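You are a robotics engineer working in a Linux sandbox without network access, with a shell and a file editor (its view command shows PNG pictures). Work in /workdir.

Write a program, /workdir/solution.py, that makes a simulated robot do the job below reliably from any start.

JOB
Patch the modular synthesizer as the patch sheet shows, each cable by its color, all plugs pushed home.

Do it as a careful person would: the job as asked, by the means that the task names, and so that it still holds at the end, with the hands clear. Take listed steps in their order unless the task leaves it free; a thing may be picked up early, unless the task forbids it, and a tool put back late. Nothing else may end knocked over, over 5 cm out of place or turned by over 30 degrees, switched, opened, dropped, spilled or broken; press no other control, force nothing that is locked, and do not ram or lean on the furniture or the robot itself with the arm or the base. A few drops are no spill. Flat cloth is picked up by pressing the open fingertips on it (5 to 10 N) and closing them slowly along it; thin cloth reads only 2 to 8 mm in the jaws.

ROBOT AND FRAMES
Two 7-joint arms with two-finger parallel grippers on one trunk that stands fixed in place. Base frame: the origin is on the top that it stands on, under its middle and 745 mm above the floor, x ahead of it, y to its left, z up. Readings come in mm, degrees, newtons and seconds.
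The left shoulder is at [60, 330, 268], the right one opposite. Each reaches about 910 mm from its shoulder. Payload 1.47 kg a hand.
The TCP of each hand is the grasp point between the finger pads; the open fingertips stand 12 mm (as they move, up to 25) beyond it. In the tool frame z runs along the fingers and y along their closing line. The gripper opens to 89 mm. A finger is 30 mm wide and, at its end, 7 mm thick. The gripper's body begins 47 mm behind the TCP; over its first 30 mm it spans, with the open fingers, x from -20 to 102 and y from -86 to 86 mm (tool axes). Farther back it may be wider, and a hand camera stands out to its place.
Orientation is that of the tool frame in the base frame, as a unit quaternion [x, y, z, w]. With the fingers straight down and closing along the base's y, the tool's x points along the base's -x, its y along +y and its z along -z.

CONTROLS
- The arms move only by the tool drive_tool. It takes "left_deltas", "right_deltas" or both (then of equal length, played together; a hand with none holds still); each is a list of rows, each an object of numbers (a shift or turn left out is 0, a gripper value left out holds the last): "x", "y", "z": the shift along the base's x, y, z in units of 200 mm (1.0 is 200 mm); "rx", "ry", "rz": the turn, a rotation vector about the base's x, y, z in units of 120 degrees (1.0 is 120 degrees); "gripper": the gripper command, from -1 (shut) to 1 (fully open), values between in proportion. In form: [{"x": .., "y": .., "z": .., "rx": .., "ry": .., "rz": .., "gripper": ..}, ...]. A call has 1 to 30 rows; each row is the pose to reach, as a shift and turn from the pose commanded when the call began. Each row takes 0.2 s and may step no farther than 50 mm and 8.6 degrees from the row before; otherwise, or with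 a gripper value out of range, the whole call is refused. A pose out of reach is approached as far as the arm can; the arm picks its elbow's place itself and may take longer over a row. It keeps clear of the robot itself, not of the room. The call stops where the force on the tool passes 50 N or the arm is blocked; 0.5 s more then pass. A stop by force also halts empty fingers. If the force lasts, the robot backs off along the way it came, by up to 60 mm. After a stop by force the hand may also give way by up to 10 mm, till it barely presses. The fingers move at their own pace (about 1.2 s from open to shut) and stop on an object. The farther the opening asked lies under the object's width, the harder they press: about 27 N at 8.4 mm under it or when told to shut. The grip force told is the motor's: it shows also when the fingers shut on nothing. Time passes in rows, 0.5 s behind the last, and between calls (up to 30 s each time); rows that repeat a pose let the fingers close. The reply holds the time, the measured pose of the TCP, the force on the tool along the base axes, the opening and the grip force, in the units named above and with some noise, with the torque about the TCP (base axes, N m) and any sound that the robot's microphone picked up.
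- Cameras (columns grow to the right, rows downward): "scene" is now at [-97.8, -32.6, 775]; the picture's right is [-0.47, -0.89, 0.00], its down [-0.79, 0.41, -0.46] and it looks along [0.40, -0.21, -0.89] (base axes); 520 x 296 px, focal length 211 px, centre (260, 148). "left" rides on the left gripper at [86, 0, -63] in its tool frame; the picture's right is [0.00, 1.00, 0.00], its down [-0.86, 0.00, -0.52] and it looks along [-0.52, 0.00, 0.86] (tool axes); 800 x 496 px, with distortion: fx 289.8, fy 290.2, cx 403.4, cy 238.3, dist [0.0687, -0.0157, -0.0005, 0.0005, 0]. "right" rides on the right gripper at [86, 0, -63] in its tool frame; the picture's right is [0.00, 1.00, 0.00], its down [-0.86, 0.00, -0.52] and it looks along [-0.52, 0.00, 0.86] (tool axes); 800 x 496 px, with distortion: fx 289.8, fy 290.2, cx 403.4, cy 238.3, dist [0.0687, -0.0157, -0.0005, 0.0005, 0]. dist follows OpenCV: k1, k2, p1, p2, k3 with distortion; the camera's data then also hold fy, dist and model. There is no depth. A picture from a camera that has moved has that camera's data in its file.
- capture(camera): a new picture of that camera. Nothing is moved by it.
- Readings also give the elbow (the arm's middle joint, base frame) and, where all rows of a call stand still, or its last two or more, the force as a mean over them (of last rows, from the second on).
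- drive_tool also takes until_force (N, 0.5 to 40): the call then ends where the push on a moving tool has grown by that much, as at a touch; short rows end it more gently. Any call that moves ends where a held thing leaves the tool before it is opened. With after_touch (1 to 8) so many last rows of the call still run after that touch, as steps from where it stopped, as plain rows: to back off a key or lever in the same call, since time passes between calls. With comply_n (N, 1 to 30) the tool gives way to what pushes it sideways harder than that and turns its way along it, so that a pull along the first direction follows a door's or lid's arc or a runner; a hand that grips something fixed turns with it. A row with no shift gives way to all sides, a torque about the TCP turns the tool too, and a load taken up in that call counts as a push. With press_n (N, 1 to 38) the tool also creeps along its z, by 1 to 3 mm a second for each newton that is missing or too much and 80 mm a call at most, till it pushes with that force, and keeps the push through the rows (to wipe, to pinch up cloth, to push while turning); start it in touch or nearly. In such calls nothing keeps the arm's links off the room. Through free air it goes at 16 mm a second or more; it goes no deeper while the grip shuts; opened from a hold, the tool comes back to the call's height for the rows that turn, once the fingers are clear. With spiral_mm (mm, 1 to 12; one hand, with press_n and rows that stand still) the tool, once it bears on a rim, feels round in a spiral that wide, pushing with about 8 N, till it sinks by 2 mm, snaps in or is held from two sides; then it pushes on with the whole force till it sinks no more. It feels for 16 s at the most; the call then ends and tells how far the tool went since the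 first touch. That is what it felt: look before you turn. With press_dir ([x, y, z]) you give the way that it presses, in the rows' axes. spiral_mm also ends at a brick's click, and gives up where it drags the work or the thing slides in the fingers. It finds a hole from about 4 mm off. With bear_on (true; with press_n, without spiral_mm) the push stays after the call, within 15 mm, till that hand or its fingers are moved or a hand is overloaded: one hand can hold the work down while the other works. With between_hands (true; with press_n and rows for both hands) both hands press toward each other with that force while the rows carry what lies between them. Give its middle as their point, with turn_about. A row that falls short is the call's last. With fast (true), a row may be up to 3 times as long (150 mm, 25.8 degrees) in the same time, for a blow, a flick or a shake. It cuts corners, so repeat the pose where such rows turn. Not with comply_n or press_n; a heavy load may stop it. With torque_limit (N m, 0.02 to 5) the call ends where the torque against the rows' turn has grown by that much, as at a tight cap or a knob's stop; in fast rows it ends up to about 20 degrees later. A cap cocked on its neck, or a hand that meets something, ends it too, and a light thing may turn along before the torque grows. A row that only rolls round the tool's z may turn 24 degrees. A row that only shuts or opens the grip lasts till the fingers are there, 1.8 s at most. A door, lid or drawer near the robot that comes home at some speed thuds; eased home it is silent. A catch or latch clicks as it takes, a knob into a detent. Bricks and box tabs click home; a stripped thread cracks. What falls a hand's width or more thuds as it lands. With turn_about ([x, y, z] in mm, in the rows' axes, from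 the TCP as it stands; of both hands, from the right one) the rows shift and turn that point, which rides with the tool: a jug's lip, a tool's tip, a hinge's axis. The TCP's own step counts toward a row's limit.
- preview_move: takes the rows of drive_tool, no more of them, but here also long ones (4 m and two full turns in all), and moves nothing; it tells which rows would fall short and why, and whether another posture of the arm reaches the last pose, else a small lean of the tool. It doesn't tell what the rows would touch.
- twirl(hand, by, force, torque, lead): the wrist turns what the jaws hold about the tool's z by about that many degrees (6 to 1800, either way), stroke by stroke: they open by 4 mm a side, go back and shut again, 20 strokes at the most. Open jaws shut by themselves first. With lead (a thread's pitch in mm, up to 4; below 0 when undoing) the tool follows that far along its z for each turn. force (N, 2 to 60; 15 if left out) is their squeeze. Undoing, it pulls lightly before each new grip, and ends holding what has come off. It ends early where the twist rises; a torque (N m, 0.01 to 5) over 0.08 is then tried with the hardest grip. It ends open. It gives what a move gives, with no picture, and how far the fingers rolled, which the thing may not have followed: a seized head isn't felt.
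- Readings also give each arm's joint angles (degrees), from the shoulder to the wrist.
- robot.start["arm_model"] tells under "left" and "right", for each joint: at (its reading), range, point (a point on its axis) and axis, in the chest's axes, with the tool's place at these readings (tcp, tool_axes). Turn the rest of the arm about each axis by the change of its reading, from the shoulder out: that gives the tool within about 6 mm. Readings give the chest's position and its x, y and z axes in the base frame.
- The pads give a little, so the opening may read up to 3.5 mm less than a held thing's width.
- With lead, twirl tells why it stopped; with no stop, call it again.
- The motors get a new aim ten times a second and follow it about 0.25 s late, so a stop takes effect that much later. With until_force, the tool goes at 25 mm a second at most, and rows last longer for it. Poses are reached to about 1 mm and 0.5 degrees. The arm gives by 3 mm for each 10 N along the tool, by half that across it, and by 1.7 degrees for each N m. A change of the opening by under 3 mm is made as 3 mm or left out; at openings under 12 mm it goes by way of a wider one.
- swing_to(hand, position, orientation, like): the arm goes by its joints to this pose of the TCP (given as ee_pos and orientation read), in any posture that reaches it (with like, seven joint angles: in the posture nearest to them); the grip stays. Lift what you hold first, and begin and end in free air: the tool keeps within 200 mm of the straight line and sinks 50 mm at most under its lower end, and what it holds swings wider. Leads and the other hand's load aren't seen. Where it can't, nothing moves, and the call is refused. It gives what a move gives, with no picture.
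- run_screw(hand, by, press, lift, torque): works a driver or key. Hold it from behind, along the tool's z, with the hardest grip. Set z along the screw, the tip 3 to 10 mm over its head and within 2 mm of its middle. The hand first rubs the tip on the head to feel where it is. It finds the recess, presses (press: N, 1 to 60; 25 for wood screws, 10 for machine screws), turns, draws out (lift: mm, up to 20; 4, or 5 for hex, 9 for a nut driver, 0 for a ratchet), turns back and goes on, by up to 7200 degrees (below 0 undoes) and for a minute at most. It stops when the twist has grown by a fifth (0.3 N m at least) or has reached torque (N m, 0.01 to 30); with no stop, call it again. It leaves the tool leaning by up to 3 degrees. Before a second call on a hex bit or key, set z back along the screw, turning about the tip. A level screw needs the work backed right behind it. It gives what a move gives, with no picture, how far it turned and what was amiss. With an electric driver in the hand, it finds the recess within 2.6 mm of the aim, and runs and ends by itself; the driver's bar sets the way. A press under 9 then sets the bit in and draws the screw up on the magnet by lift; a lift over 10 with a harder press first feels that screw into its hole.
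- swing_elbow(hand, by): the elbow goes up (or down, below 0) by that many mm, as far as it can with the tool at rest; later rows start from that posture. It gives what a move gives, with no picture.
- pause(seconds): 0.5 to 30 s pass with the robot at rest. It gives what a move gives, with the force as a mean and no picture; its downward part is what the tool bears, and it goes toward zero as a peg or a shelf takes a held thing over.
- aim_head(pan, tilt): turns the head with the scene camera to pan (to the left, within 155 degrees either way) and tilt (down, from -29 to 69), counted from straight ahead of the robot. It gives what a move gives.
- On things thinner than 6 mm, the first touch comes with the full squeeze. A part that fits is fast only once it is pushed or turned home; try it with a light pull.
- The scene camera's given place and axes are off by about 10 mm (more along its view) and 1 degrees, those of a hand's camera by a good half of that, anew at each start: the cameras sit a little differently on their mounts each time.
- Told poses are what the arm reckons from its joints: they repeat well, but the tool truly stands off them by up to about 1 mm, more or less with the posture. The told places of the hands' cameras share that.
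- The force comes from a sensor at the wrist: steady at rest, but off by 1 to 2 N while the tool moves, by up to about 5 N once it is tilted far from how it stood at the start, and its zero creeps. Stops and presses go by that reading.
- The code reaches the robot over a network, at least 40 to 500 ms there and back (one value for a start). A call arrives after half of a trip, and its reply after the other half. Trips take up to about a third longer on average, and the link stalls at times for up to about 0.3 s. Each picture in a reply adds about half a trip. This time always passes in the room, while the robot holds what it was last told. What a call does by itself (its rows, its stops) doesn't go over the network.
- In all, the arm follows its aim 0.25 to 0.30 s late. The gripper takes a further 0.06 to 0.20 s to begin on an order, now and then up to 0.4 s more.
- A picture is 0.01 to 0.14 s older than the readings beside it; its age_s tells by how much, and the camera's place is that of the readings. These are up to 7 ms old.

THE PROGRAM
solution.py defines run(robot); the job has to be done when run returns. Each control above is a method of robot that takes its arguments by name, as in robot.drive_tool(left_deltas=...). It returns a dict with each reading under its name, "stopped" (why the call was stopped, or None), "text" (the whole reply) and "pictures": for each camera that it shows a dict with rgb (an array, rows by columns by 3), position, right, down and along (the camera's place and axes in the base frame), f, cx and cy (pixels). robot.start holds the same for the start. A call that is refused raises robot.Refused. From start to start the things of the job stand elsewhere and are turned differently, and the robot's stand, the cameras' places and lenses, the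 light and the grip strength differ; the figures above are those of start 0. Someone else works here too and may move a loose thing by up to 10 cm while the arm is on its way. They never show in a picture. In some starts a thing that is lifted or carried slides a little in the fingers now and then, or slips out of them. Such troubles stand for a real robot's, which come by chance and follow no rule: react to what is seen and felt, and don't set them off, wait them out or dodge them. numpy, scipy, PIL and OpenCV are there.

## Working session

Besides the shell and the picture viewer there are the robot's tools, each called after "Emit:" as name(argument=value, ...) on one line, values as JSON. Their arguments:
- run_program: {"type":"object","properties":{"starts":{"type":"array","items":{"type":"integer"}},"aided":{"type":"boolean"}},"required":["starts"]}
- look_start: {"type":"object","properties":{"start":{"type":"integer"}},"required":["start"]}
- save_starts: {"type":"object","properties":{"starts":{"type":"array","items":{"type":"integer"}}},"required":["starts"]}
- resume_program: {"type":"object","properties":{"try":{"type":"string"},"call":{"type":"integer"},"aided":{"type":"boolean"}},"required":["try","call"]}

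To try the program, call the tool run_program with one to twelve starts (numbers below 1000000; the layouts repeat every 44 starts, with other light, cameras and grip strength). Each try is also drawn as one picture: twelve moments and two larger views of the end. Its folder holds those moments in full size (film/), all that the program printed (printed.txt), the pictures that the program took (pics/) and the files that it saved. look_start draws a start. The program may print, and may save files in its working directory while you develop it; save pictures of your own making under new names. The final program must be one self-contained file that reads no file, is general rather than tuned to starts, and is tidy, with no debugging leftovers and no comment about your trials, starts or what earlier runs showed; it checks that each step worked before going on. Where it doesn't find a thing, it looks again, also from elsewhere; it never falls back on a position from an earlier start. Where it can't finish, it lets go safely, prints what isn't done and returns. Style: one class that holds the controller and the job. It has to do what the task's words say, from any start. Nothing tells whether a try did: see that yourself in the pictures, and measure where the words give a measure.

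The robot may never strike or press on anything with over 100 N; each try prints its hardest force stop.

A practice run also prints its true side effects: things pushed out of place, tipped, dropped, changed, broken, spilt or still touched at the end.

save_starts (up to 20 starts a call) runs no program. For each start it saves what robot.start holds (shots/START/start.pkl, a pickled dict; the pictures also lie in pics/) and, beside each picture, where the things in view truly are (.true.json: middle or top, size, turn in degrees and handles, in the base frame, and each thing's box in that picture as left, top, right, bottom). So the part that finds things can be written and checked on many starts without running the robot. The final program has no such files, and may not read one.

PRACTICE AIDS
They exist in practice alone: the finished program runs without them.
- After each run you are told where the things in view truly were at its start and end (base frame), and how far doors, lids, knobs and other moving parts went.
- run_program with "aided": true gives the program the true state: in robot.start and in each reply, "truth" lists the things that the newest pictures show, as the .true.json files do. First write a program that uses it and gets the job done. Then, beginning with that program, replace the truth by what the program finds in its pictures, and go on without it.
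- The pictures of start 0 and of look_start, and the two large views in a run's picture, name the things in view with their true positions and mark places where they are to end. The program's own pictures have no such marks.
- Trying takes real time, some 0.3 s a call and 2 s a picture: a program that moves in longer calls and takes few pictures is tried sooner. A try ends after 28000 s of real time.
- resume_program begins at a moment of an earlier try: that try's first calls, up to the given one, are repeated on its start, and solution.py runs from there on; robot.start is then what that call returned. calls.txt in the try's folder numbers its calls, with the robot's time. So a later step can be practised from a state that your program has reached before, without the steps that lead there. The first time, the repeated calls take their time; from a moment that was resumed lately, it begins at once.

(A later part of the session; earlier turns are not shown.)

```bash
cd /workdir && wc -l dev/core.py && sed -n 1,420p dev/core.py
```

```text
1079 dev/core.py
"""Patch a modular synthesizer as its patch sheet shows.

The left hand's camera reads the sheet; the right hand does the rest. It takes a plug
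with the fingers leaning far over, so that the plug can be stood upright, lifts the cable
till it hangs free, and lays the other plug down where that one can be taken in turn.
Both pins are first set lightly into their jacks, so that the first can be drawn out
again if the second is out of reach; then each plug is pushed home by its boot.

Lengths are in mm, angles in degrees. A hand's pose is (x, y, z, yaw, tilt, roll): yaw
is the bearing of its camera side, and tilt leans the wrist toward that side. A plug is
given by the middle of its barrel's front face and by its axis toward the tip.
"""
from types import SimpleNamespace

import cv2
import numpy as np
from scipy.optimize import least_squares
from scipy.spatial.transform import Rotation

UP = np.array([0.0, 0.0, 1.0])

# The panel, from the middle of its long row of jacks: x toward the knobs, y to the left.
JACK_NAMES = ("CLOCK GATE", "CLOCK RESET", "WOBBLE SINE", "WOBBLE SQUARE", "OSCILLATOR PITCH",
              "OSCILLATOR RAMP", "FILTER IN", "FILTER OUT", "ENVELOPE GATE", "ENVELOPE OUT",
              "AMPLIFIER IN", "AMPLIFIER OUT", "OSCILLATOR PULSE", "FILTER SWEEP",
              "AMPLIFIER LEVEL")
JACKS = np.array([(176 - 32 * k) * 1j for k in range(12)] + [-44 + 32j, -44 - 32j, -44 - 160j])
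KNOBS = 52 + 1j * np.arange(-160, 161, 64)
CASE_FRONT, CASE_BACK, CASE_SIDE, PANEL_SIDE = -80, 95, 204, 192
BOARD_FRONT, BOARD_BACK, BOARD_RIGHT, BOARD_LEFT = -102, 167, -367, 433
BOARD_Z, PANEL_Z, CHEEK_Z, KNOB_Z = 9.0, 54.8, 58.0, 67.0
SHEET_LEAN = 30.0

# A plug and its cable.
PIN, BARREL, BOOT, RADIUS = 14.0, 26.0, 10.0, 5.0
PIN_RADIUS, CABLE = 1.75, 340.0
UNSEATED = 5.0
# Per colour: lowest and highest hue, and the saturation at which it counts half.
COLOURS = {"red": (-22, 8, 0.42), "yellow": (42, 68, 0.5), "green": (105, 175, 0.35),
           "blue": (203, 238, 0.48), "pink": (-85, -24, 0.28)}

# The hand.
FULL_OPENING, PLUG_OPENING = 88.7, 19.0
PAD_HALF_WIDTH, PAD_END = 16.0, 25.0
WRIST_BACK, WRIST_ASIDE, WRIST_NEAREST = 247.0, 76.0, 150.0
TRAVEL_Z, HANG_Z = 185.0, 505.0
# Grasps: whether the camera is on the cable's side, the angle between the fingers and the
# plug, and the TCP's way behind the barrel's front.
PATCHING_GRASPS = ((False, 30, 30.0), (False, 40, 29.0), (False, 48, 26.0))
CARRYING_GRASPS = tuple((flip, lean, 14.0) for lean in (90, 70, 110) for flip in (False, True))


def unit(vector):
    return vector / np.linalg.norm(vector, axis=-1, keepdims=True)


def wrap(angle):
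    return (angle + 180) % 360 - 180


def bearing(vector):
    return np.degrees(np.arctan2(vector[1], vector[0]))


def turn(yaw, tilt=0.0, roll=0.0):
    return Rotation.from_euler("ZYX", [yaw, tilt, roll], degrees=True).as_matrix()


def tool_axes(pose):
    return turn(*pose[3:]) * [1, -1, -1]


def make_pose(point, yaw, tilt):
    return np.array([*point, yaw, tilt, 0.0])


def raised(pose, by):
    return pose + [0, 0, by, 0, 0, 0]


def plane(origin, yaw=0.0, tilt=0.0):
    return SimpleNamespace(origin=np.array(origin, float), axes=turn(yaw, tilt), yaw=yaw)


def on_plane(frame, spots, height=0.0):
    """Points in space for spots (x + iy) of a plane."""
    spots = np.asarray(spots)
    local = np.stack([spots.real, spots.imag, np.full(spots.shape, height)], -1)
    return frame.origin + local @ frame.axes.T


def in_plane(frame, points):
    local = (points - frame.origin) @ frame.axes
    return local[..., 0] + 1j * local[..., 1]


def lattice(half_x, half_y, step):
    return (np.arange(-half_x, half_x + step / 2, step)[:, None]
            + 1j * np.arange(-half_y, half_y + step / 2, step))


def barrel_middle(plug):
    return plug.front - BARREL / 2 * plug.axis


def boot_end(plug):
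    return plug.front - (BARREL + BOOT) * plug.axis


def pitch(plug):
    return np.degrees(np.arcsin(-plug.axis[2]))


def underside(plug):
    """The height of the plug's lowest point."""
    return min(plug.front[2] + min(0, -BARREL * plug.axis[2]) - RADIUS * np.hypot(*plug.axis[:2]),
               plug.front[2] + PIN * plug.axis[2] - PIN_RADIUS)


def pad_reach(angle):
    """How far the pads reach from the TCP in a direction at that angle to the fingers."""
    return PAD_END * abs(np.cos(np.radians(angle))) + PAD_HALF_WIDTH * abs(np.sin(np.radians(angle)))


def curve(start, way, end, length):
    """Spots along a curve of about that length that leaves the start in the given way."""
    t = np.linspace(0, 1, 41)
    bends = start + way * np.arange(60, 300, 10)[:, None]
    curves = (1 - t) ** 2 * start + 2 * t * (1 - t) * bends + t ** 2 * end
    return curves[abs(abs(np.diff(curves)).sum(1) - length).argmin()]


def hand_shell(opening):
    """Points on the outside of the gripper and its camera, in the tool frame."""
    inner = opening / 2
    boxes = [(-16, 16, inner, inner + 7, -15, PAD_END), (-10, 10, inner, inner + 12, -15, 10),
             (-8, 8, inner, inner + 20, -25, -15), (-8, 8, inner, inner + 36, -35, -26),
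             (-8, 8, inner, inner + 53, -60, -37), (-18, 30, 0, 52, -110, -50),
             (-38, 38, 0, 45, -200, -140), (-58, -18, 0, 15, -130, -85),
             (74, 96, 0, 20, -105, -71), (96, 112, 0, 20, -105, -88)]
    half = np.concatenate([
        np.stack(np.meshgrid(*[np.linspace(low, high, 2 + int((high - low) // 9))
                               for low, high in np.reshape(box, (3, 2))]), -1).reshape(-1, 3)
        for box in boxes])
    return np.concatenate([half, half * [1, -1, 1]])


def project(view, points):
    local = (points - view.place) @ view.axes
    depth = np.maximum(local[..., 2], 1e-3)
    x, y = local[..., 0] / depth, local[..., 1] / depth
    k1, k2, p1, p2, k3 = view.dist
    r = np.minimum(x * x + y * y, 3.0)
    gain = 1 + r * (k1 + r * (k2 + r * k3))
    xy = np.clip(x * y, -2, 2)
    bent = np.stack([x * gain + 2 * p1 * xy + p2 * (r + 2 * np.minimum(x * x, r)),
                     y * gain + 2 * p2 * xy + p1 * (r + 2 * np.minimum(y * y, r))], -1)
    return np.clip(bent * view.focal + view.centre, -9999, 9999)


def sample(view, image, points):
    """The image's values at a 2-D array of points; NaN where they aren't in view."""
    return cv2.remap(image, project(view, points).astype(np.float32), None, cv2.INTER_LINEAR,
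                     borderMode=cv2.BORDER_CONSTANT, borderValue=(np.nan,) * 3)


def stain(view, colour):
    """How much each pixel is of that colour (0 to 1); NaN behind the fingers."""
    if colour not in view.stains:
        balanced = cv2.GaussianBlur(view.rgb / view.white.astype(np.float32), (0, 0), 0.6)
        hue, saturation, value = cv2.split(cv2.cvtColor(balanced, cv2.COLOR_RGB2HSV))
        low, high, half = COLOURS[colour]
        inside = (high - low) / 2 - abs(wrap(hue - (low + high) / 2))
        share = (np.clip(0.5 + inside / 4, 0, 1) * np.clip(0.5 + (saturation - half) / 0.3, 0, 1)
                 * np.clip((saturation * value - 8) / 10, 0, 1))
        strength = share * saturation * value
        share *= np.clip(2.2 * strength / (cv2.dilate(strength, np.ones((5, 5))) + 1e-3) - 0.55, 0, 1)
        view.stains[colour] = np.where(view.hidden, np.nan, share).astype(np.float32)
    return view.stains[colour]


def vividness(view, but=None):
    """Where the view shows any strong colour but the one given; NaN behind the fingers."""
    balanced = cv2.GaussianBlur(view.rgb / view.white.astype(np.float32), (0, 0), 0.6)
    vivid = np.ptp(balanced, axis=2) / (balanced.max(2) + 30) > 0.27
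    if but:
        vivid &= cv2.dilate(np.nan_to_num(stain(view, but)), np.ones((5, 5))) < 0.3
    return np.where(view.hidden, np.nan, vivid).astype(np.float32)


def peaks(score, spots, floor, apart):
    """The spots of the score's local maxima, between the lattice's points."""
    def between(before, here, after):
        return (before - after) / (2 * (before - 2 * here + after) - 1e-9)

    top = (score == cv2.dilate(score, np.ones((apart, apart)))) & (score > floor)
    step = (spots[1, 0] - spots[0, 0]).real
    return np.array([spots[i, j] + step * (between(*score[i - 1:i + 2, j])
                                           + 1j * between(*score[i, j - 1:j + 2]))
                     for i, j in np.argwhere(top[1:-1, 1:-1]) + 1], complex)


def find_rings(view, frame, spots):
    """Empty jacks: flat rings with a dark hole."""
    step = (spots[1, 0] - spots[0, 0]).real
    radius = abs(lattice(8.0, 8.0, step))
    inside = (radius < 8.3).astype(np.float32)
    blur = np.clip(0.8 * np.linalg.norm(frame.origin - view.place) / view.focal[0], 0.35, 0.8)
    shapes = [inside] + [cv2.GaussianBlur((radius < r) * 1.0, (0, 0), blur / step) * inside
                         for r in (6.0, 2.1)]
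    basis, upper = np.linalg.qr(np.reshape(shapes, (3, -1)).T)
    basis = (basis * np.sign(np.diag(upper))).T.reshape(3, *radius.shape).astype(np.float32)
    image = np.nan_to_num(sample(view, view.rgb.mean(2), on_plane(frame, spots)) - 100)
    level, ring, hole = (cv2.filter2D(image, -1, kernel) for kernel in basis)
    spread = abs(cv2.filter2D(image * image, -1, inside) - level ** 2) + 4 * inside.sum()
    explained = (ring ** 2 + hole ** 2) / spread * (hole < -0.1 * abs(ring))
    return peaks(explained, spots, 0.6, len(radius) // 2)


def find_dots(view, frame, spots):
    """The coloured dots of the sheet's diagram."""
    radius = abs(lattice(13.0, 13.0, (spots[1, 0] - spots[0, 0]).real))
    disc, around = radius < 6, (radius > 10) & (radius < 13)
    saturation = np.ptp(view.rgb, axis=2) / (view.rgb.max(2) + 20)
    image = np.nan_to_num(sample(view, saturation, on_plane(frame, spots)))
    score = cv2.filter2D(image, -1, (disc / disc.sum() - around / around.sum()).astype(np.float32))
    return peaks(score, spots, 0.13, len(radius))


def match_layout(view, frame, marks, slack):
    """Lay the panel's pattern of jacks and stripes over marks seen in a plane.

    The layout is `gain * JACKS + shift`; `found` maps jacks to their marks.
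    """
    first, second = np.triu_indices(len(marks), 1)
    one, other = np.nonzero(abs(JACKS[:, None] - JACKS) > 60)
    gain = (marks[first] - marks[second])[:, None] / (JACKS[one] - JACKS[other])
    shift = marks[first][:, None] - gain * JACKS[one]
    likely = (abs(np.log(abs(gain))) < slack) & (abs(np.angle(gain)) < 0.6)
    gain, shift = gain[likely][:20000, None], shift[likely][:20000, None]
    if not len(gain):
        return None
    gaps = abs((gain * JACKS + shift)[..., None] - marks)
    hits = np.clip(1.5 - gaps.min(2) / 4, 0, 1).sum(1)
    seams = (np.arange(-60, 80, 20)[:, None] + 1j * np.arange(128, -129, -64)).ravel()
    shade = np.log(view.rgb.mean(2) + 10)
    left, right = (sample(view, shade, on_plane(frame, gain * (seams + side) + shift))
                   for side in (7j, -7j))
    contrast = (right - left) * np.tile([2, -2, 2, -2, 2], 7)
    stripes = np.nan_to_num(np.clip(contrast, -1, 1)).mean(1)
    best = (hits + 8 * stripes).argmax()
    found = {k: marks[gap.argmin()] for k, gap in enumerate(gaps[best]) if gap.min() < 5}
    if len(found) < 4 or stripes[best] < 0.3:
        return None
    gain, shift = np.polyfit(JACKS[list(found)], list(found.values()), 1)
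    return SimpleNamespace(gain=gain, shift=shift, found=found, frame=frame,
                           score=hits[best] + 8 * stripes[best])


def colour_cast(view, layout):
    """The colour of the light modules, which stands for white."""
    spots = lattice(12, 24, 4).ravel() + 26 + 1j * np.array([[96], [-32], [-160]])
    points = on_plane(layout.frame, layout.gain * spots + layout.shift)
    colours = sample(view, view.rgb, points).reshape(-1, 3)
    colours = colours[np.isfinite(colours).all(1)] + 1
    return np.median(colours / colours.mean(1, keepdims=True), 0)


def outline_gap(view, pixels, front, axis, with_cable):
    """How far the pixels lie outside the plug's outline."""
    across = unit(np.cross(axis, front - view.place))
    angles = np.linspace(0, 2 * np.pi, 12, endpoint=False)[:, None]
    ring = np.cos(angles) * across + np.sin(angles) * np.cross(axis, across)
    parts = [((0, RADIUS), (BARREL, RADIUS)), ((BARREL, 4.0), (BARREL + BOOT, 2.7))]
    if with_cable:
        parts.append(((BARREL + BOOT, 2.0), (BARREL + BOOT + 12, 2.0)))
    gaps = []
    for part in parts:
        corners = project(view, np.concatenate([front - back * axis + r * ring for back, r in part]))
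        hull = corners[cv2.convexHull(corners.astype(np.float32), returnPoints=False)[:, 0]]
        edges = np.roll(hull, -1, 0) - hull
        normals = edges[:, ::-1] * [1, -1] / (np.linalg.norm(edges, axis=1, keepdims=True) + 1e-9)
        gaps.append((pixels @ normals.T - (hull * normals).sum(1)).max(1))
    return np.min(gaps, 0)


def plug_window(view, colour, front, axis, margin):
    """The visible pixels on and round a plug, their stain, and the plug's visible share."""
    ends = project(view, np.array([front, front - (BARREL + BOOT) * axis]))
    scale = view.focal[0] / np.linalg.norm(front - view.place)
    reach = min((RADIUS + margin) * scale * 1.6, 80)
    image = stain(view, colour)
    if (ends < 0).any() or (ends >= image.shape[::-1]).any():
        return None
    low = np.maximum(ends.min(0) - reach, 0).astype(int)
    high = np.minimum(ends.max(0) + reach, image.shape[::-1]).astype(int)
    pixels = np.stack(np.meshgrid(*map(np.arange, low, high)), -1).reshape(-1, 2)
    values = image[pixels[:, 1], pixels[:, 0]]
    gap = outline_gap(view, pixels, front, axis, False)
    behind = (pixels - ends[1]) @ unit(ends[1] - ends[0] + 1e-6) > 0
    keep = (gap < margin * scale) & np.isfinite(values) & ~(behind & (gap > 0))
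    if keep[gap < 0].sum() < max(0.7 * (gap < 0).sum(), 20):
        return None
    return SimpleNamespace(view=view, pixels=pixels[keep], values=values[keep], gap=gap[keep])


def fit_plug(views, colour, front, axis, sigma, upward=UP):
    """Fit the plug's outline to its colour in the views.

    `sigma` tells how far it may be off: along, aside, upward, and its axis aside and upward.
    """
    aside = unit(np.cross(upward, axis))
    basis = np.array([axis, aside, np.cross(axis, aside)])

    def posed(change):
        return front + change[:3] @ basis, unit(axis + np.radians(change[3:]) @ basis[1:])

    def misfit(change, windows, softness):
        gaps = [outline_gap(w.view, w.pixels, *posed(change), True) for w in windows]
        return np.concatenate([0.3 * (0.5 - 0.5 * np.tanh(gap / softness) - w.values)
                               for gap, w in zip(gaps, windows)] + [change / sigma])

    def windows_at(change, margin):
        return [w for view in views if (w := plug_window(view, colour, *posed(change), margin))]

    change = np.zeros(5)
    for margin, softness in ((9, 2.5), (4, 1.2)):
        change = change + least_squares(
            lambda step, *args: misfit(change + step - 1, *args), np.ones(5), diff_step=0.02,
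            args=(windows_at(change, margin), softness), max_nfev=12, xtol=3e-3).x - 1
    qualities = [w.values[w.gap < -0.7].mean() - w.values[w.gap > 1].mean()
                 for w in windows_at(change, 3.5) if (w.gap < -0.7).any() and (w.gap > 1).any()]
    front, axis = posed(change)
    return SimpleNamespace(colour=colour, front=front, axis=axis, views=len(qualities),
                           quality=np.mean(qualities) if qualities else 0.0, change=change)


def plug_guesses(views, colour, middle):
    """Where the views agree on something of a lying plug's colour and shape; best first."""
    spots, patch = lattice(210, 330, 1.5), lattice(30, 30, 1.5)
    kernels = []
    for yaw in range(0, 360, 15):
        local = patch * np.exp(-1j * np.radians(yaw))
        back, aside = 14 - local.real, abs(local.imag)
        radius = np.interp(back, [-1, 0, BARREL, BARREL + 1, BARREL + BOOT, 42], [0, 5, 5, 4, 2.5, 2])
        inside = (aside < radius) & (back < 42)
        around = ~inside & (aside < radius + 5) & (back > -7) & (back < BARREL + BOOT)
        kernels.append((yaw, (inside / inside.sum() - around / around.sum()).astype(np.float32)))
    guesses = []
    for height in (RADIUS, BOARD_Z + RADIUS, 25, 36, 48, PANEL_Z + RADIUS):
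        level = plane([*middle[:2], height])
        layers = np.array([sample(view, stain(view, colour), on_plane(level, spots)) for view in views])
        seen = np.isfinite(layers).sum(0)
        image = (np.nansum(layers, 0) / np.maximum(seen, 2)).astype(np.float32)
        scores = np.array([cv2.filter2D(image, -1, kernel) for _, kernel in kernels])
        score = scores.max(0)
        for i, j in np.argwhere((score == cv2.dilate(score, np.ones((7, 7)))) & (score > 0.36)):
            axis = turn(kernels[scores[:, i, j].argmax()][0])[:, 0]
            guesses.append((score[i, j], on_plane(level, spots[i, j]) + 14 * axis, axis))
    return [guess[1:] for guess in sorted(guesses, key=lambda guess: -guess[0])]


class Patcher:
    """Drives the robot through the job. A step that goes wrong raises RuntimeError."""

    def __init__(self, robot):
        self.robot = robot
        self.reading = robot.start
        self.yaw = {"left": -180.0, "right": -180.0}
        self.shoulder = (np.array(robot.start["chest position"])
                         + robot.start["arm_model"]["right"]["point"][0])
        self.mount = {"left": np.zeros(6), "right": np.zeros(6)}
        self.white = {"left": np.ones(3), "right": np.ones(3)}
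        self.shell = hand_shell(PLUG_OPENING)
        self.sheet = None
        self.panel = None
        self.patch = {}
        self.plugged = {}
        self.home = set()
        self.last_seen = {}
        self.missed = []
        self.poor_stations = []
        self.held = None

    # ---- the arms

    def pose(self, hand="right"):
        axes = Rotation.from_quat(self.reading[hand + "_orientation"]).as_matrix()
        angles = Rotation.from_matrix(axes * [1, -1, -1]).as_euler("ZYX", degrees=True)
        angles[0] = self.yaw[hand] + wrap(angles[0] - self.yaw[hand])
        return np.array([*self.reading[hand + "_ee_pos"], *angles])

    def force(self):
        return np.array(self.reading["right_contact_force"])

    def drive(self, rows, hand="right", **options):
        self.reading = self.robot.drive_tool(**{hand + "_deltas": rows}, **options)
        return self.reading

    def rows(self, poses, hand="right"):
        here = self.pose(hand)
        rows, twist = [], np.zeros(3)
        for pose in poses:
            short = Rotation.from_matrix(tool_axes(pose) @ tool_axes(here).T).as_rotvec(degrees=True)
            twist = min(short, short - 360 * unit(short + 1e-9), key=lambda way: np.linalg.norm(way - twist))
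            values = np.concatenate([(pose[:3] - here[:3]) / 200, twist / 120])
            rows.append(dict(zip(("x", "y", "z", "rx", "ry", "rz"), values.tolist())))
        return rows

    def path(self, goals, stride, sweep, hand="right"):
        poses = [self.pose(hand)]
        for goal in goals:
            way = goal - poses[-1]
            count = max(np.linalg.norm(way[:3]) / stride, np.linalg.norm(way[3:]) / sweep, 1)
            poses += list(np.linspace(poses[-1], goal, int(np.ceil(count)) + 1)[1:])
        return poses[1:]

    def move(self, *goals, hand="right", stride=40.0, tolerance=4.0, **options):
        """Go through the poses in free air and make sure of having arrived."""
        poses = self.path(goals, stride, 7.5, hand)
```

View /workdir/tmp/m.png

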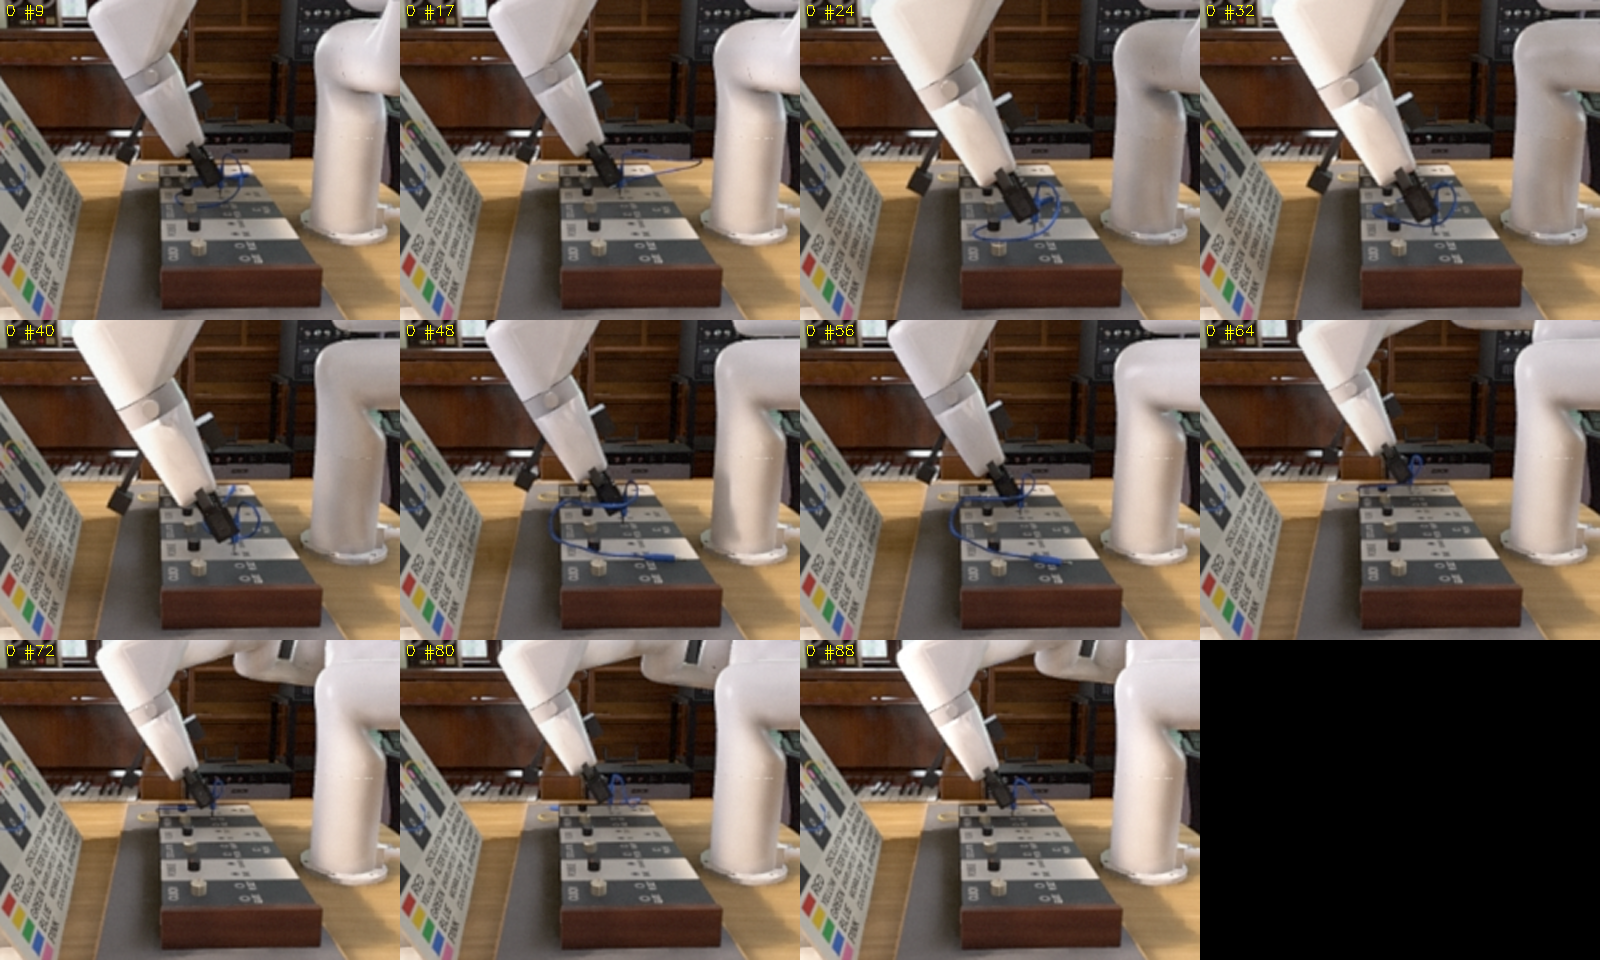

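```bash
cd /workdir && sed -n 420,760p dev/core.py
```

```text
        poses = self.path(goals, stride, 7.5, hand)
        for first in range(0, len(poses), 22):
            leg = poses[first:first + 22]
            start = self.pose(hand)
            stopped = self.drive(self.rows(leg, hand), hand, **options)["stopped"]
            reached = self.reading[hand + "_ee_pos"]
            passed = [start, *leg] if stopped else leg[-1:]
            self.yaw[hand] = min(passed, key=lambda pose: np.linalg.norm(pose[:3] - reached))[3]
            miss = abs(self.pose(hand) - leg[-1]).max()
            if stopped or miss > (tolerance if leg[-1] is poses[-1] else 6):
                raise RuntimeError(f"the {hand} hand didn't get there ({stopped or 'out of reach'})")

    def feel(self, goal, force, stride=2.0):
        """Go toward the pose till something is touched; tell whether it was."""
        rows = self.rows(self.path([goal], stride, 7.5))
        return bool(self.drive(rows[:30], until_force=force)["stopped"])

    def nudge(self, shift):
        return self.drive(self.rows([self.pose() + [*shift, 0, 0, 0]]))

    def grip(self, opening, hand="right"):
        self.drive([{"gripper": 2 * opening / FULL_OPENING - 1}], hand)

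    def reachable(self, *goals):
        reply = self.robot.preview_move(right_deltas=self.rows(self.path(goals, 400, 60)))
        return "fall short" not in reply["text"]

    def wound(self, pose):
        """The pose with its yaw in the wrist's range; None if the arm can hardly take it."""
        wrist = pose[:3] - WRIST_BACK * tool_axes(pose)[:, 2] - self.shoulder
        twist = wrap(pose[3] - bearing(wrist))
        folded = np.hypot(np.hypot(*wrist[:2]) - WRIST_ASIDE, wrist[2]) < WRIST_NEAREST
        if folded or abs(twist) > 171:
            return None
        return make_pose(pose[:3], bearing(wrist) + twist, pose[4])

    def route(self, goal):
        """Poses that lead up, over the synthesizer with the hand upright, and down to the goal."""
        here = self.pose()
        above_here, above_goal = (make_pose([*pose[:2], max(pose[2], TRAVEL_Z)], *pose[3:5])
                                  for pose in (here, goal))
        if abs(goal[3] - here[3]) < 50 and abs(goal[4] - here[4]) < 50:
            return [above_here, above_goal, goal]
        upright = []
        for pose, share in ((here, 0.3), (goal, 0.7)):
            x, y = here[:2] + share * (goal[:2] - here[:2])
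            upright.append(make_pose([max(x, self.shoulder[0] + 205), y, max(goal[2], 230)], pose[3], 0))
        return [above_here, *upright, above_goal, goal]

    def travel(self, goal, **options):
        self.move(*self.route(goal), **options)

    def unwind(self):
        """Bring the arm back to its plain posture if the upper arm has turned far round."""
        joints, pose = self.reading["right_joint angles"], self.pose()
        if abs(joints[2]) > 80:
            heading = bearing(pose[:3] - self.shoulder)
            self.reading = self.robot.swing_to(
                hand="right", position=self.reading["right_ee_pos"],
                orientation=self.reading["right_orientation"],
                like=[heading, -15, 0, joints[3], 0, joints[5], heading - pose[3]])

    # ---- the cameras

    def look(self, hand="right"):
        picture = self.robot.capture(camera=hand)["pictures"][hand]
        axes = np.column_stack([picture["right"], picture["down"], picture["along"]])
        view = SimpleNamespace(
            rgb=picture["rgb"].astype(np.float32), white=self.white[hand], stains={},
            told=(np.array(picture["position"], float), Rotation.from_matrix(axes).as_matrix()),
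            focal=np.array([picture["f"], picture.get("fy", picture["f"])]),
            centre=np.array([picture["cx"], picture["cy"]]), dist=picture.get("dist", np.zeros(5)))
        self.place_camera(view, self.mount[hand])
        view.hidden = self.finger_mask(view, hand)
        return view

    @staticmethod
    def place_camera(view, mount):
        place, axes = view.told
        view.place = place + axes @ mount[:3]
        view.axes = axes @ Rotation.from_rotvec(mount[3:], degrees=True).as_matrix()

    def finger_mask(self, view, hand):
        pose, opening = self.pose(hand), self.reading[hand + "_opening"]
        inner, end = opening / 2 + 0.5, PAD_END + 1 - 12 * (opening / FULL_OPENING) ** 2
        outline = np.array([(x, inner + aside, z) for x in (-PAD_HALF_WIDTH, PAD_HALF_WIDTH)
                            for aside, z in ((0, end), (10, end), (0, -45), (55, -45))])
        mask = np.zeros(view.rgb.shape[:2], np.uint8)
        for side in (1, -1):
            corners = project(view, pose[:3] + (outline * [1, side, 1]) @ tool_axes(pose).T)
            cv2.fillConvexPoly(mask, cv2.convexHull(np.round(corners).astype(np.int32)), 1)
        return mask > 0

    # ---- finding things

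    def read_sheet(self):
        """Read the patch from the sheet's diagram, till two views of it agree."""
        self.move(make_pose([*self.pose("left")[:2], 380], -180, 0), hand="left")
        readings = []
        for x, y, tilt in ((300, -130, 25), (320, -220, 25), (330, -40, 25), (270, -200, 15),
                           (260, 20, 15), (350, -150, 32)):
            self.move(make_pose([x, y, 380], -180, tilt), hand="left", tolerance=40)
            patch = self.read_diagram(self.look("left"))
            if patch and patch in readings:
                self.patch = patch
                break
            readings.append(patch)
        self.move(make_pose([330, 400, 400], -100, 0), hand="left", tolerance=40)
        if not self.patch:
            raise RuntimeError("the patch sheet can't be read")

    def read_diagram(self, view):
        layouts = []
        for yaw in range(-24, 25, 6):
            frame = plane([565, -220, 156], yaw, SHEET_LEAN - 90)
            marks = find_dots(view, frame, lattice(140, 460, 1.0))
            layouts.append(match_layout(view, frame, marks, 0.3))
        if not any(layouts):
            return None
        layout = max(filter(None, layouts), key=lambda layout: layout.score)
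        view.white = colour_cast(view, layout)
        spots = [layout.found.get(k, layout.gain * jack + layout.shift) for k, jack in enumerate(JACKS)]
        discs = on_plane(layout.frame, np.array(spots)[:, None] + lattice(3, 3, 1.5).ravel())
        shares = {colour: sample(view, stain(view, colour), discs).mean(1) for colour in COLOURS}
        patch = {colour: np.flatnonzero(share > 0.45).tolist() for colour, share in shares.items()}
        patch = {colour: jacks for colour, jacks in patch.items() if jacks}
        if not np.isfinite(shares["red"]).all() or any(len(jacks) != 2 for jacks in patch.values()):
            return None
        middle = view.place + (on_plane(layout.frame, layout.shift) - view.place) / abs(layout.gain)
        self.sheet = plane(middle, layout.frame.yaw)
        return patch

    def sight_panel(self, view):
        frame = plane([260, -300, PANEL_Z])
        return match_layout(view, frame, find_rings(view, frame, lattice(190, 400, 0.5)), 0.15)

    def calibrate(self):
        """Find the panel and, from its jacks seen from three sides, how the camera sits."""
        for x, y, yaw in ((275, -400, -90), (300, -300, 0), (280, -520, -90), (300, -150, 0)):
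            self.travel(make_pose([x, y, 230], yaw, 0))
            view = self.look()
            layout = self.sight_panel(view)
            if layout and len(layout.found) >= 8:
                break
        else:
            raise RuntimeError("the synthesizer isn't found")
        self.panel = plane(on_plane(layout.frame, layout.shift), np.angle(layout.gain, True))
        self.white["right"] = view.white = colour_cast(view, layout)
        sightings = [(view, layout)]
        for spot, z, yaw, tilt in ((25 - 60j, 135, -85, 0), (20, 130, 0, 30), (40, 150, 0, 5),
                                   (25 + 60j, 135, 85, 0)):
            point = [max(on_plane(self.panel, spot)[0], 285), on_plane(self.panel, spot)[1], z]
            self.move(make_pose(point, yaw, tilt), tolerance=20)
            view = self.look()
            sightings.append((view, self.sight_panel(view)))
        sightings = [(view, list(layout.found),
                      project(view, on_plane(layout.frame, list(layout.found.values()))))
                     for view, layout in sightings if layout and len(layout.found) >= 6]

        def misfit(guess):
            errors = [guess[4:7] / 7, guess[7:] / 0.6, [(guess[2] - PANEL_Z) / 0.4]]
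            for view, jacks, pixels in sightings:
                self.place_camera(view, guess[4:])
                seen = project(view, on_plane(plane(guess[:3], guess[3]), JACKS[jacks]))
                errors.append((seen - pixels).ravel() / 0.5)
            return np.concatenate(errors)

        fit = least_squares(misfit, [*self.panel.origin, self.panel.yaw, *np.zeros(6)], loss="soft_l1")
        if len(sightings) < 3 or np.median(abs(fit.fun)) > 2.5:
            raise RuntimeError("the views of the synthesizer disagree")
        self.panel, self.mount["right"] = plane(fit.x[:3], fit.x[3]), fit.x[4:]

    def track_panel(self, view):
        """Follow the synthesizer, should it have been moved, and note jacks that are empty again."""
        layout = self.sight_panel(view)
        if layout and len(layout.found) >= 4 and layout.score > 9:
            marks = on_plane(layout.frame, list(layout.found.values()))
            if np.median(abs(in_plane(self.panel, marks) - JACKS[list(layout.found)])) > 4:
                origin = on_plane(layout.frame, layout.shift)
                self.panel = plane([*origin[:2], self.panel.origin[2]], np.angle(layout.gain, True))
            for jack in layout.found:
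                self.plugged.pop(jack, None)
                self.home.discard(jack)

    def vantage(self, aside, z, out=0.0):
        x, y, _ = on_plane(self.panel, 40 + 1j * aside)
        return make_pose([max(x, 280) + out, y, z], 0, 0)

    def look_from(self, poses):
        """Views from the poses, beginning at the nearer end, with the fingers out of the way."""
        if abs(poses[-1][1] - self.pose()[1]) < abs(poses[0][1] - self.pose()[1]):
            poses = poses[::-1]
        views = []
        for pose in poses:
            self.travel(pose, tolerance=15)
            if self.reading["right_opening"] < FULL_OPENING - 10:
                self.grip(FULL_OPENING)
            self.unwind()
            views.append(self.look())
        return views

    def overview(self):
        """Look over the whole board and note roughly where along it each colour lies."""
        views = self.look_from([self.vantage(aside, 270) for aside in (-250, 0, 270)])
        self.track_panel(views[1])
        spots = lattice(130, 520, 3.0) + 30
        points = on_plane(plane([*self.panel.origin[:2], 25], self.panel.yaw), spots)
        for colour in self.patch:
            thin = [cv2.morphologyEx(np.nan_to_num(sample(view, stain(view, colour), points)),
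                                     cv2.MORPH_TOPHAT, np.ones((7, 7))) > 0.5 for view in views]
            along = np.convolve(np.sum(thin, (0, 1)), np.hanning(41), "same")
            self.last_seen[colour] = spots[0, along.argmax()].imag
        return views

    def find_plugs(self, colour, search):
        """Yield the colour's loose plugs, place by place, first where it was last seen."""
        first = self.last_seen[colour]
        others = sorted(range(-330, 421, 150), key=lambda aside: abs(aside - first))
        for aside in [first] + others[:search]:
            aside = np.clip(aside, -370, 370)
            views = self.look_from([self.vantage(aside - 65, 185), self.vantage(aside, 200, -35 if abs(aside) > 200 else 45),
                                    self.vantage(aside + 65, 185)])
            yield self.pick_out(views, colour)

    def pick_out(self, views, colour):
        """The loose plugs of the colour that the views show; best first."""
        def in_line(middle, other):
            return any(np.linalg.norm(np.cross(unit(other - view.place), middle - other)) < 7
                       for view in views)

        taken = [on_plane(self.panel, JACKS[jack], height) for jack, other in self.plugged.items()
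                 for height in (8, 18, 28) if other == colour]
        fits, tried = [], []
        for front, axis in plug_guesses(views, colour, self.pose()[:3]):
            if len(tried) < 10 and all(np.linalg.norm(front - other) > 8 for other in tried):
                tried.append(front)
                fits.append(fit_plug(views, colour, front, axis, [10, 10, 15, 20, 25]))
        plugs = []
        for plug in sorted(fits, key=lambda plug: -plug.quality - 0.05 * plug.views):
            middle = barrel_middle(plug)
            known = any(in_line(middle, other) or np.linalg.norm(middle - other) < 12 for other in taken)
            if plug.views >= 2 and plug.quality > 0.75 and not known:
                plugs.append(plug)
                taken += [plug.front - back * plug.axis for back in (4, 13, 22, 31)]
        return plugs[:2]

    # ---- planning

    def ground(self, points, margin=0.0, also=()):
        """The height of whatever stands under the points, grown sideways by the margin."""
        spots = in_plane(self.panel, points)
        x, y = spots.real, abs(spots.imag)
        case = (x > CASE_FRONT - margin) & (x < CASE_BACK + margin) & (y < CASE_SIDE + margin)
        height = np.where(case, np.where(y > PANEL_SIDE - margin, CHEEK_Z, PANEL_Z), BOARD_Z)
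        height[abs(spots[..., None] - KNOBS).min(-1) < 11 + margin] = KNOB_Z + 2
        for jack in (*self.plugged, *also):
            gap = abs(spots - JACKS[jack]) - margin
            height[gap < RADIUS] = PANEL_Z + UNSEATED + BARREL
            height[gap < 3] = PANEL_Z + UNSEATED + BARREL + BOOT + 4
        height[np.hypot(points[..., 0] - 20, points[..., 1]) < 85 + margin] = np.inf
        spots = in_plane(self.sheet, points)
        slope = self.sheet.origin[2] + (spots.real + 25) / np.tan(np.radians(SHEET_LEAN))
        return np.maximum(height, np.where(abs(spots.imag) < 240, np.minimum(slope, 290), 0))

    def is_clear(self, pose, margin, floor, also=()):
        """Whether the hand fits there; its fingertips may touch the floor given."""
        points = pose[:3] + self.shell @ tool_axes(pose).T
        ground = self.ground(points, margin, also)
        return ((points[:, 2] > ground) | (ground < floor + 3)).all()

    def grasp_pose(self, plug, grasp, also=()):
        """The pose in which the pads reach round the plug; None if the hand can't get there."""
        flip, lean, back = grasp
        tilt = lean - 90 + pitch(plug)
        across = turn(bearing(plug.axis), pitch(plug))[:, 2]
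        point = plug.front - back * plug.axis + (pad_reach(90 - lean) - 8) * across
        point[2] = max(point[2], underside(plug) + pad_reach(tilt))
        pose = self.wound(make_pose(point, bearing(plug.axis) + 180 * flip, -tilt if flip else tilt))
        if pose is None or tilt < -64:
            return None
        return pose if self.is_clear(pose, 3, max(underside(plug), BOARD_Z), also) else None

    def choose(self, plugs, grasps):
        """A plug and a grasp for it that the arm can make and that hasn't failed twice."""
        def misses(plug):
            return sum(np.linalg.norm(plug.front - front) < 12 for front in self.missed)

        for allowed in (0, 1):
            for grasp in grasps:
                for plug in plugs:
                    pose = self.grasp_pose(plug, grasp) if misses(plug) == allowed else None
                    if pose is not None and self.reachable(*self.route(pose)):
                        return plug, grasp
        return None

    def lying(self, tip, way, floor):
        """A plug that lies with its tip at a spot of the panel's plane and its cable that way."""
        axis = -turn(self.panel.yaw + np.angle(way, True))[:, 0]
        return SimpleNamespace(front=np.array([*on_plane(self.panel, tip)[:2], floor + RADIUS]) - PIN * axis,
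                               axis=axis)

    def stations(self, views, colour):
        """Places for the cable's loose plug while the other goes into a jack; best first."""
        step = 3.0
        spots = lattice(150, 450, step) + 30
        on_board = ((spots.real > BOARD_FRONT) & (spots.real < BOARD_BACK)
                    & (spots.imag > BOARD_RIGHT - 12) & (spots.imag < BOARD_LEFT))
        colours = [vividness(view, colour) for view in views]
        options = []
        for floor in (BOARD_Z, PANEL_Z):
            points = on_plane(plane([*self.panel.origin[:2], floor + 2], self.panel.yaw), spots)
            clutter = np.fmin.reduce([sample(view, image, points) for view, image in zip(views, colours)])
            free = (clutter < 0.5) & (self.ground(points, 0, self.patch[colour]) == floor) & on_board
            room = cv2.distanceTransform(free.astype(np.uint8), cv2.DIST_L2, 5) * step
            for way in np.exp(1j * np.radians(np.arange(0, 360, 15))):
                shifts = [(-round(way.real * d / step), -round(way.imag * d / step)) for d in (5, 25, 45)]
                margin = np.min([np.roll(room, shift, (0, 1)) for shift in shifts], 0)[::3, ::3]
                tips, margin = spots[::3, ::3][margin > 12], margin[margin > 12]
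                for jack in self.patch[colour]:
                    reach = JACKS[jack] - tips
                    cost = (3 * np.maximum(34 - margin, 0) + 0.5 * np.maximum(55 - margin, 0) + 0.6 * np.maximum(abs(reach) - 220, 0)
                            + 0.3 * np.maximum(150 - abs(reach), 0) - 0.2 * JACKS[jack].real
                            + 0.3 * np.maximum(abs(np.angle(reach / way, True)) - 45, 0)
                            + sum(np.maximum(60 - abs(tips - poor), 0) for poor in self.poor_stations))
                    options += [(c, tip, way, floor, jack) for c, tip in zip(cost, tips) if c < 150]
        for cost, tip, way, floor, jack in sorted(options, key=lambda option: option[0]):
            yield SimpleNamespace(tip=tip, way=way, floor=floor, jack=jack, cost=cost)

    def plan_station(self, views, colour):
        """The best station at which the plug can be taken even if it comes to lie a little off."""
        def handy(station, shift, twist, grasps):
            plug = self.lying(station.tip + shift * station.way,
                              station.way * np.exp(1j * np.radians(twist)), station.floor)
            return any(self.grasp_pose(plug, grasp, [station.jack]) is not None for grasp in grasps)

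        strays = ((0, 20), (0, -20), (0, 10), (0, -10), (18, 0), (10j, 0), (-10j, 0))
        for cases in (strays, ()):
            for station in self.stations(views, colour):
                if handy(station, 0, 0, PATCHING_GRASPS[:2]) and all(
                        handy(station, *case, PATCHING_GRASPS) for case in cases):
                    return station
```

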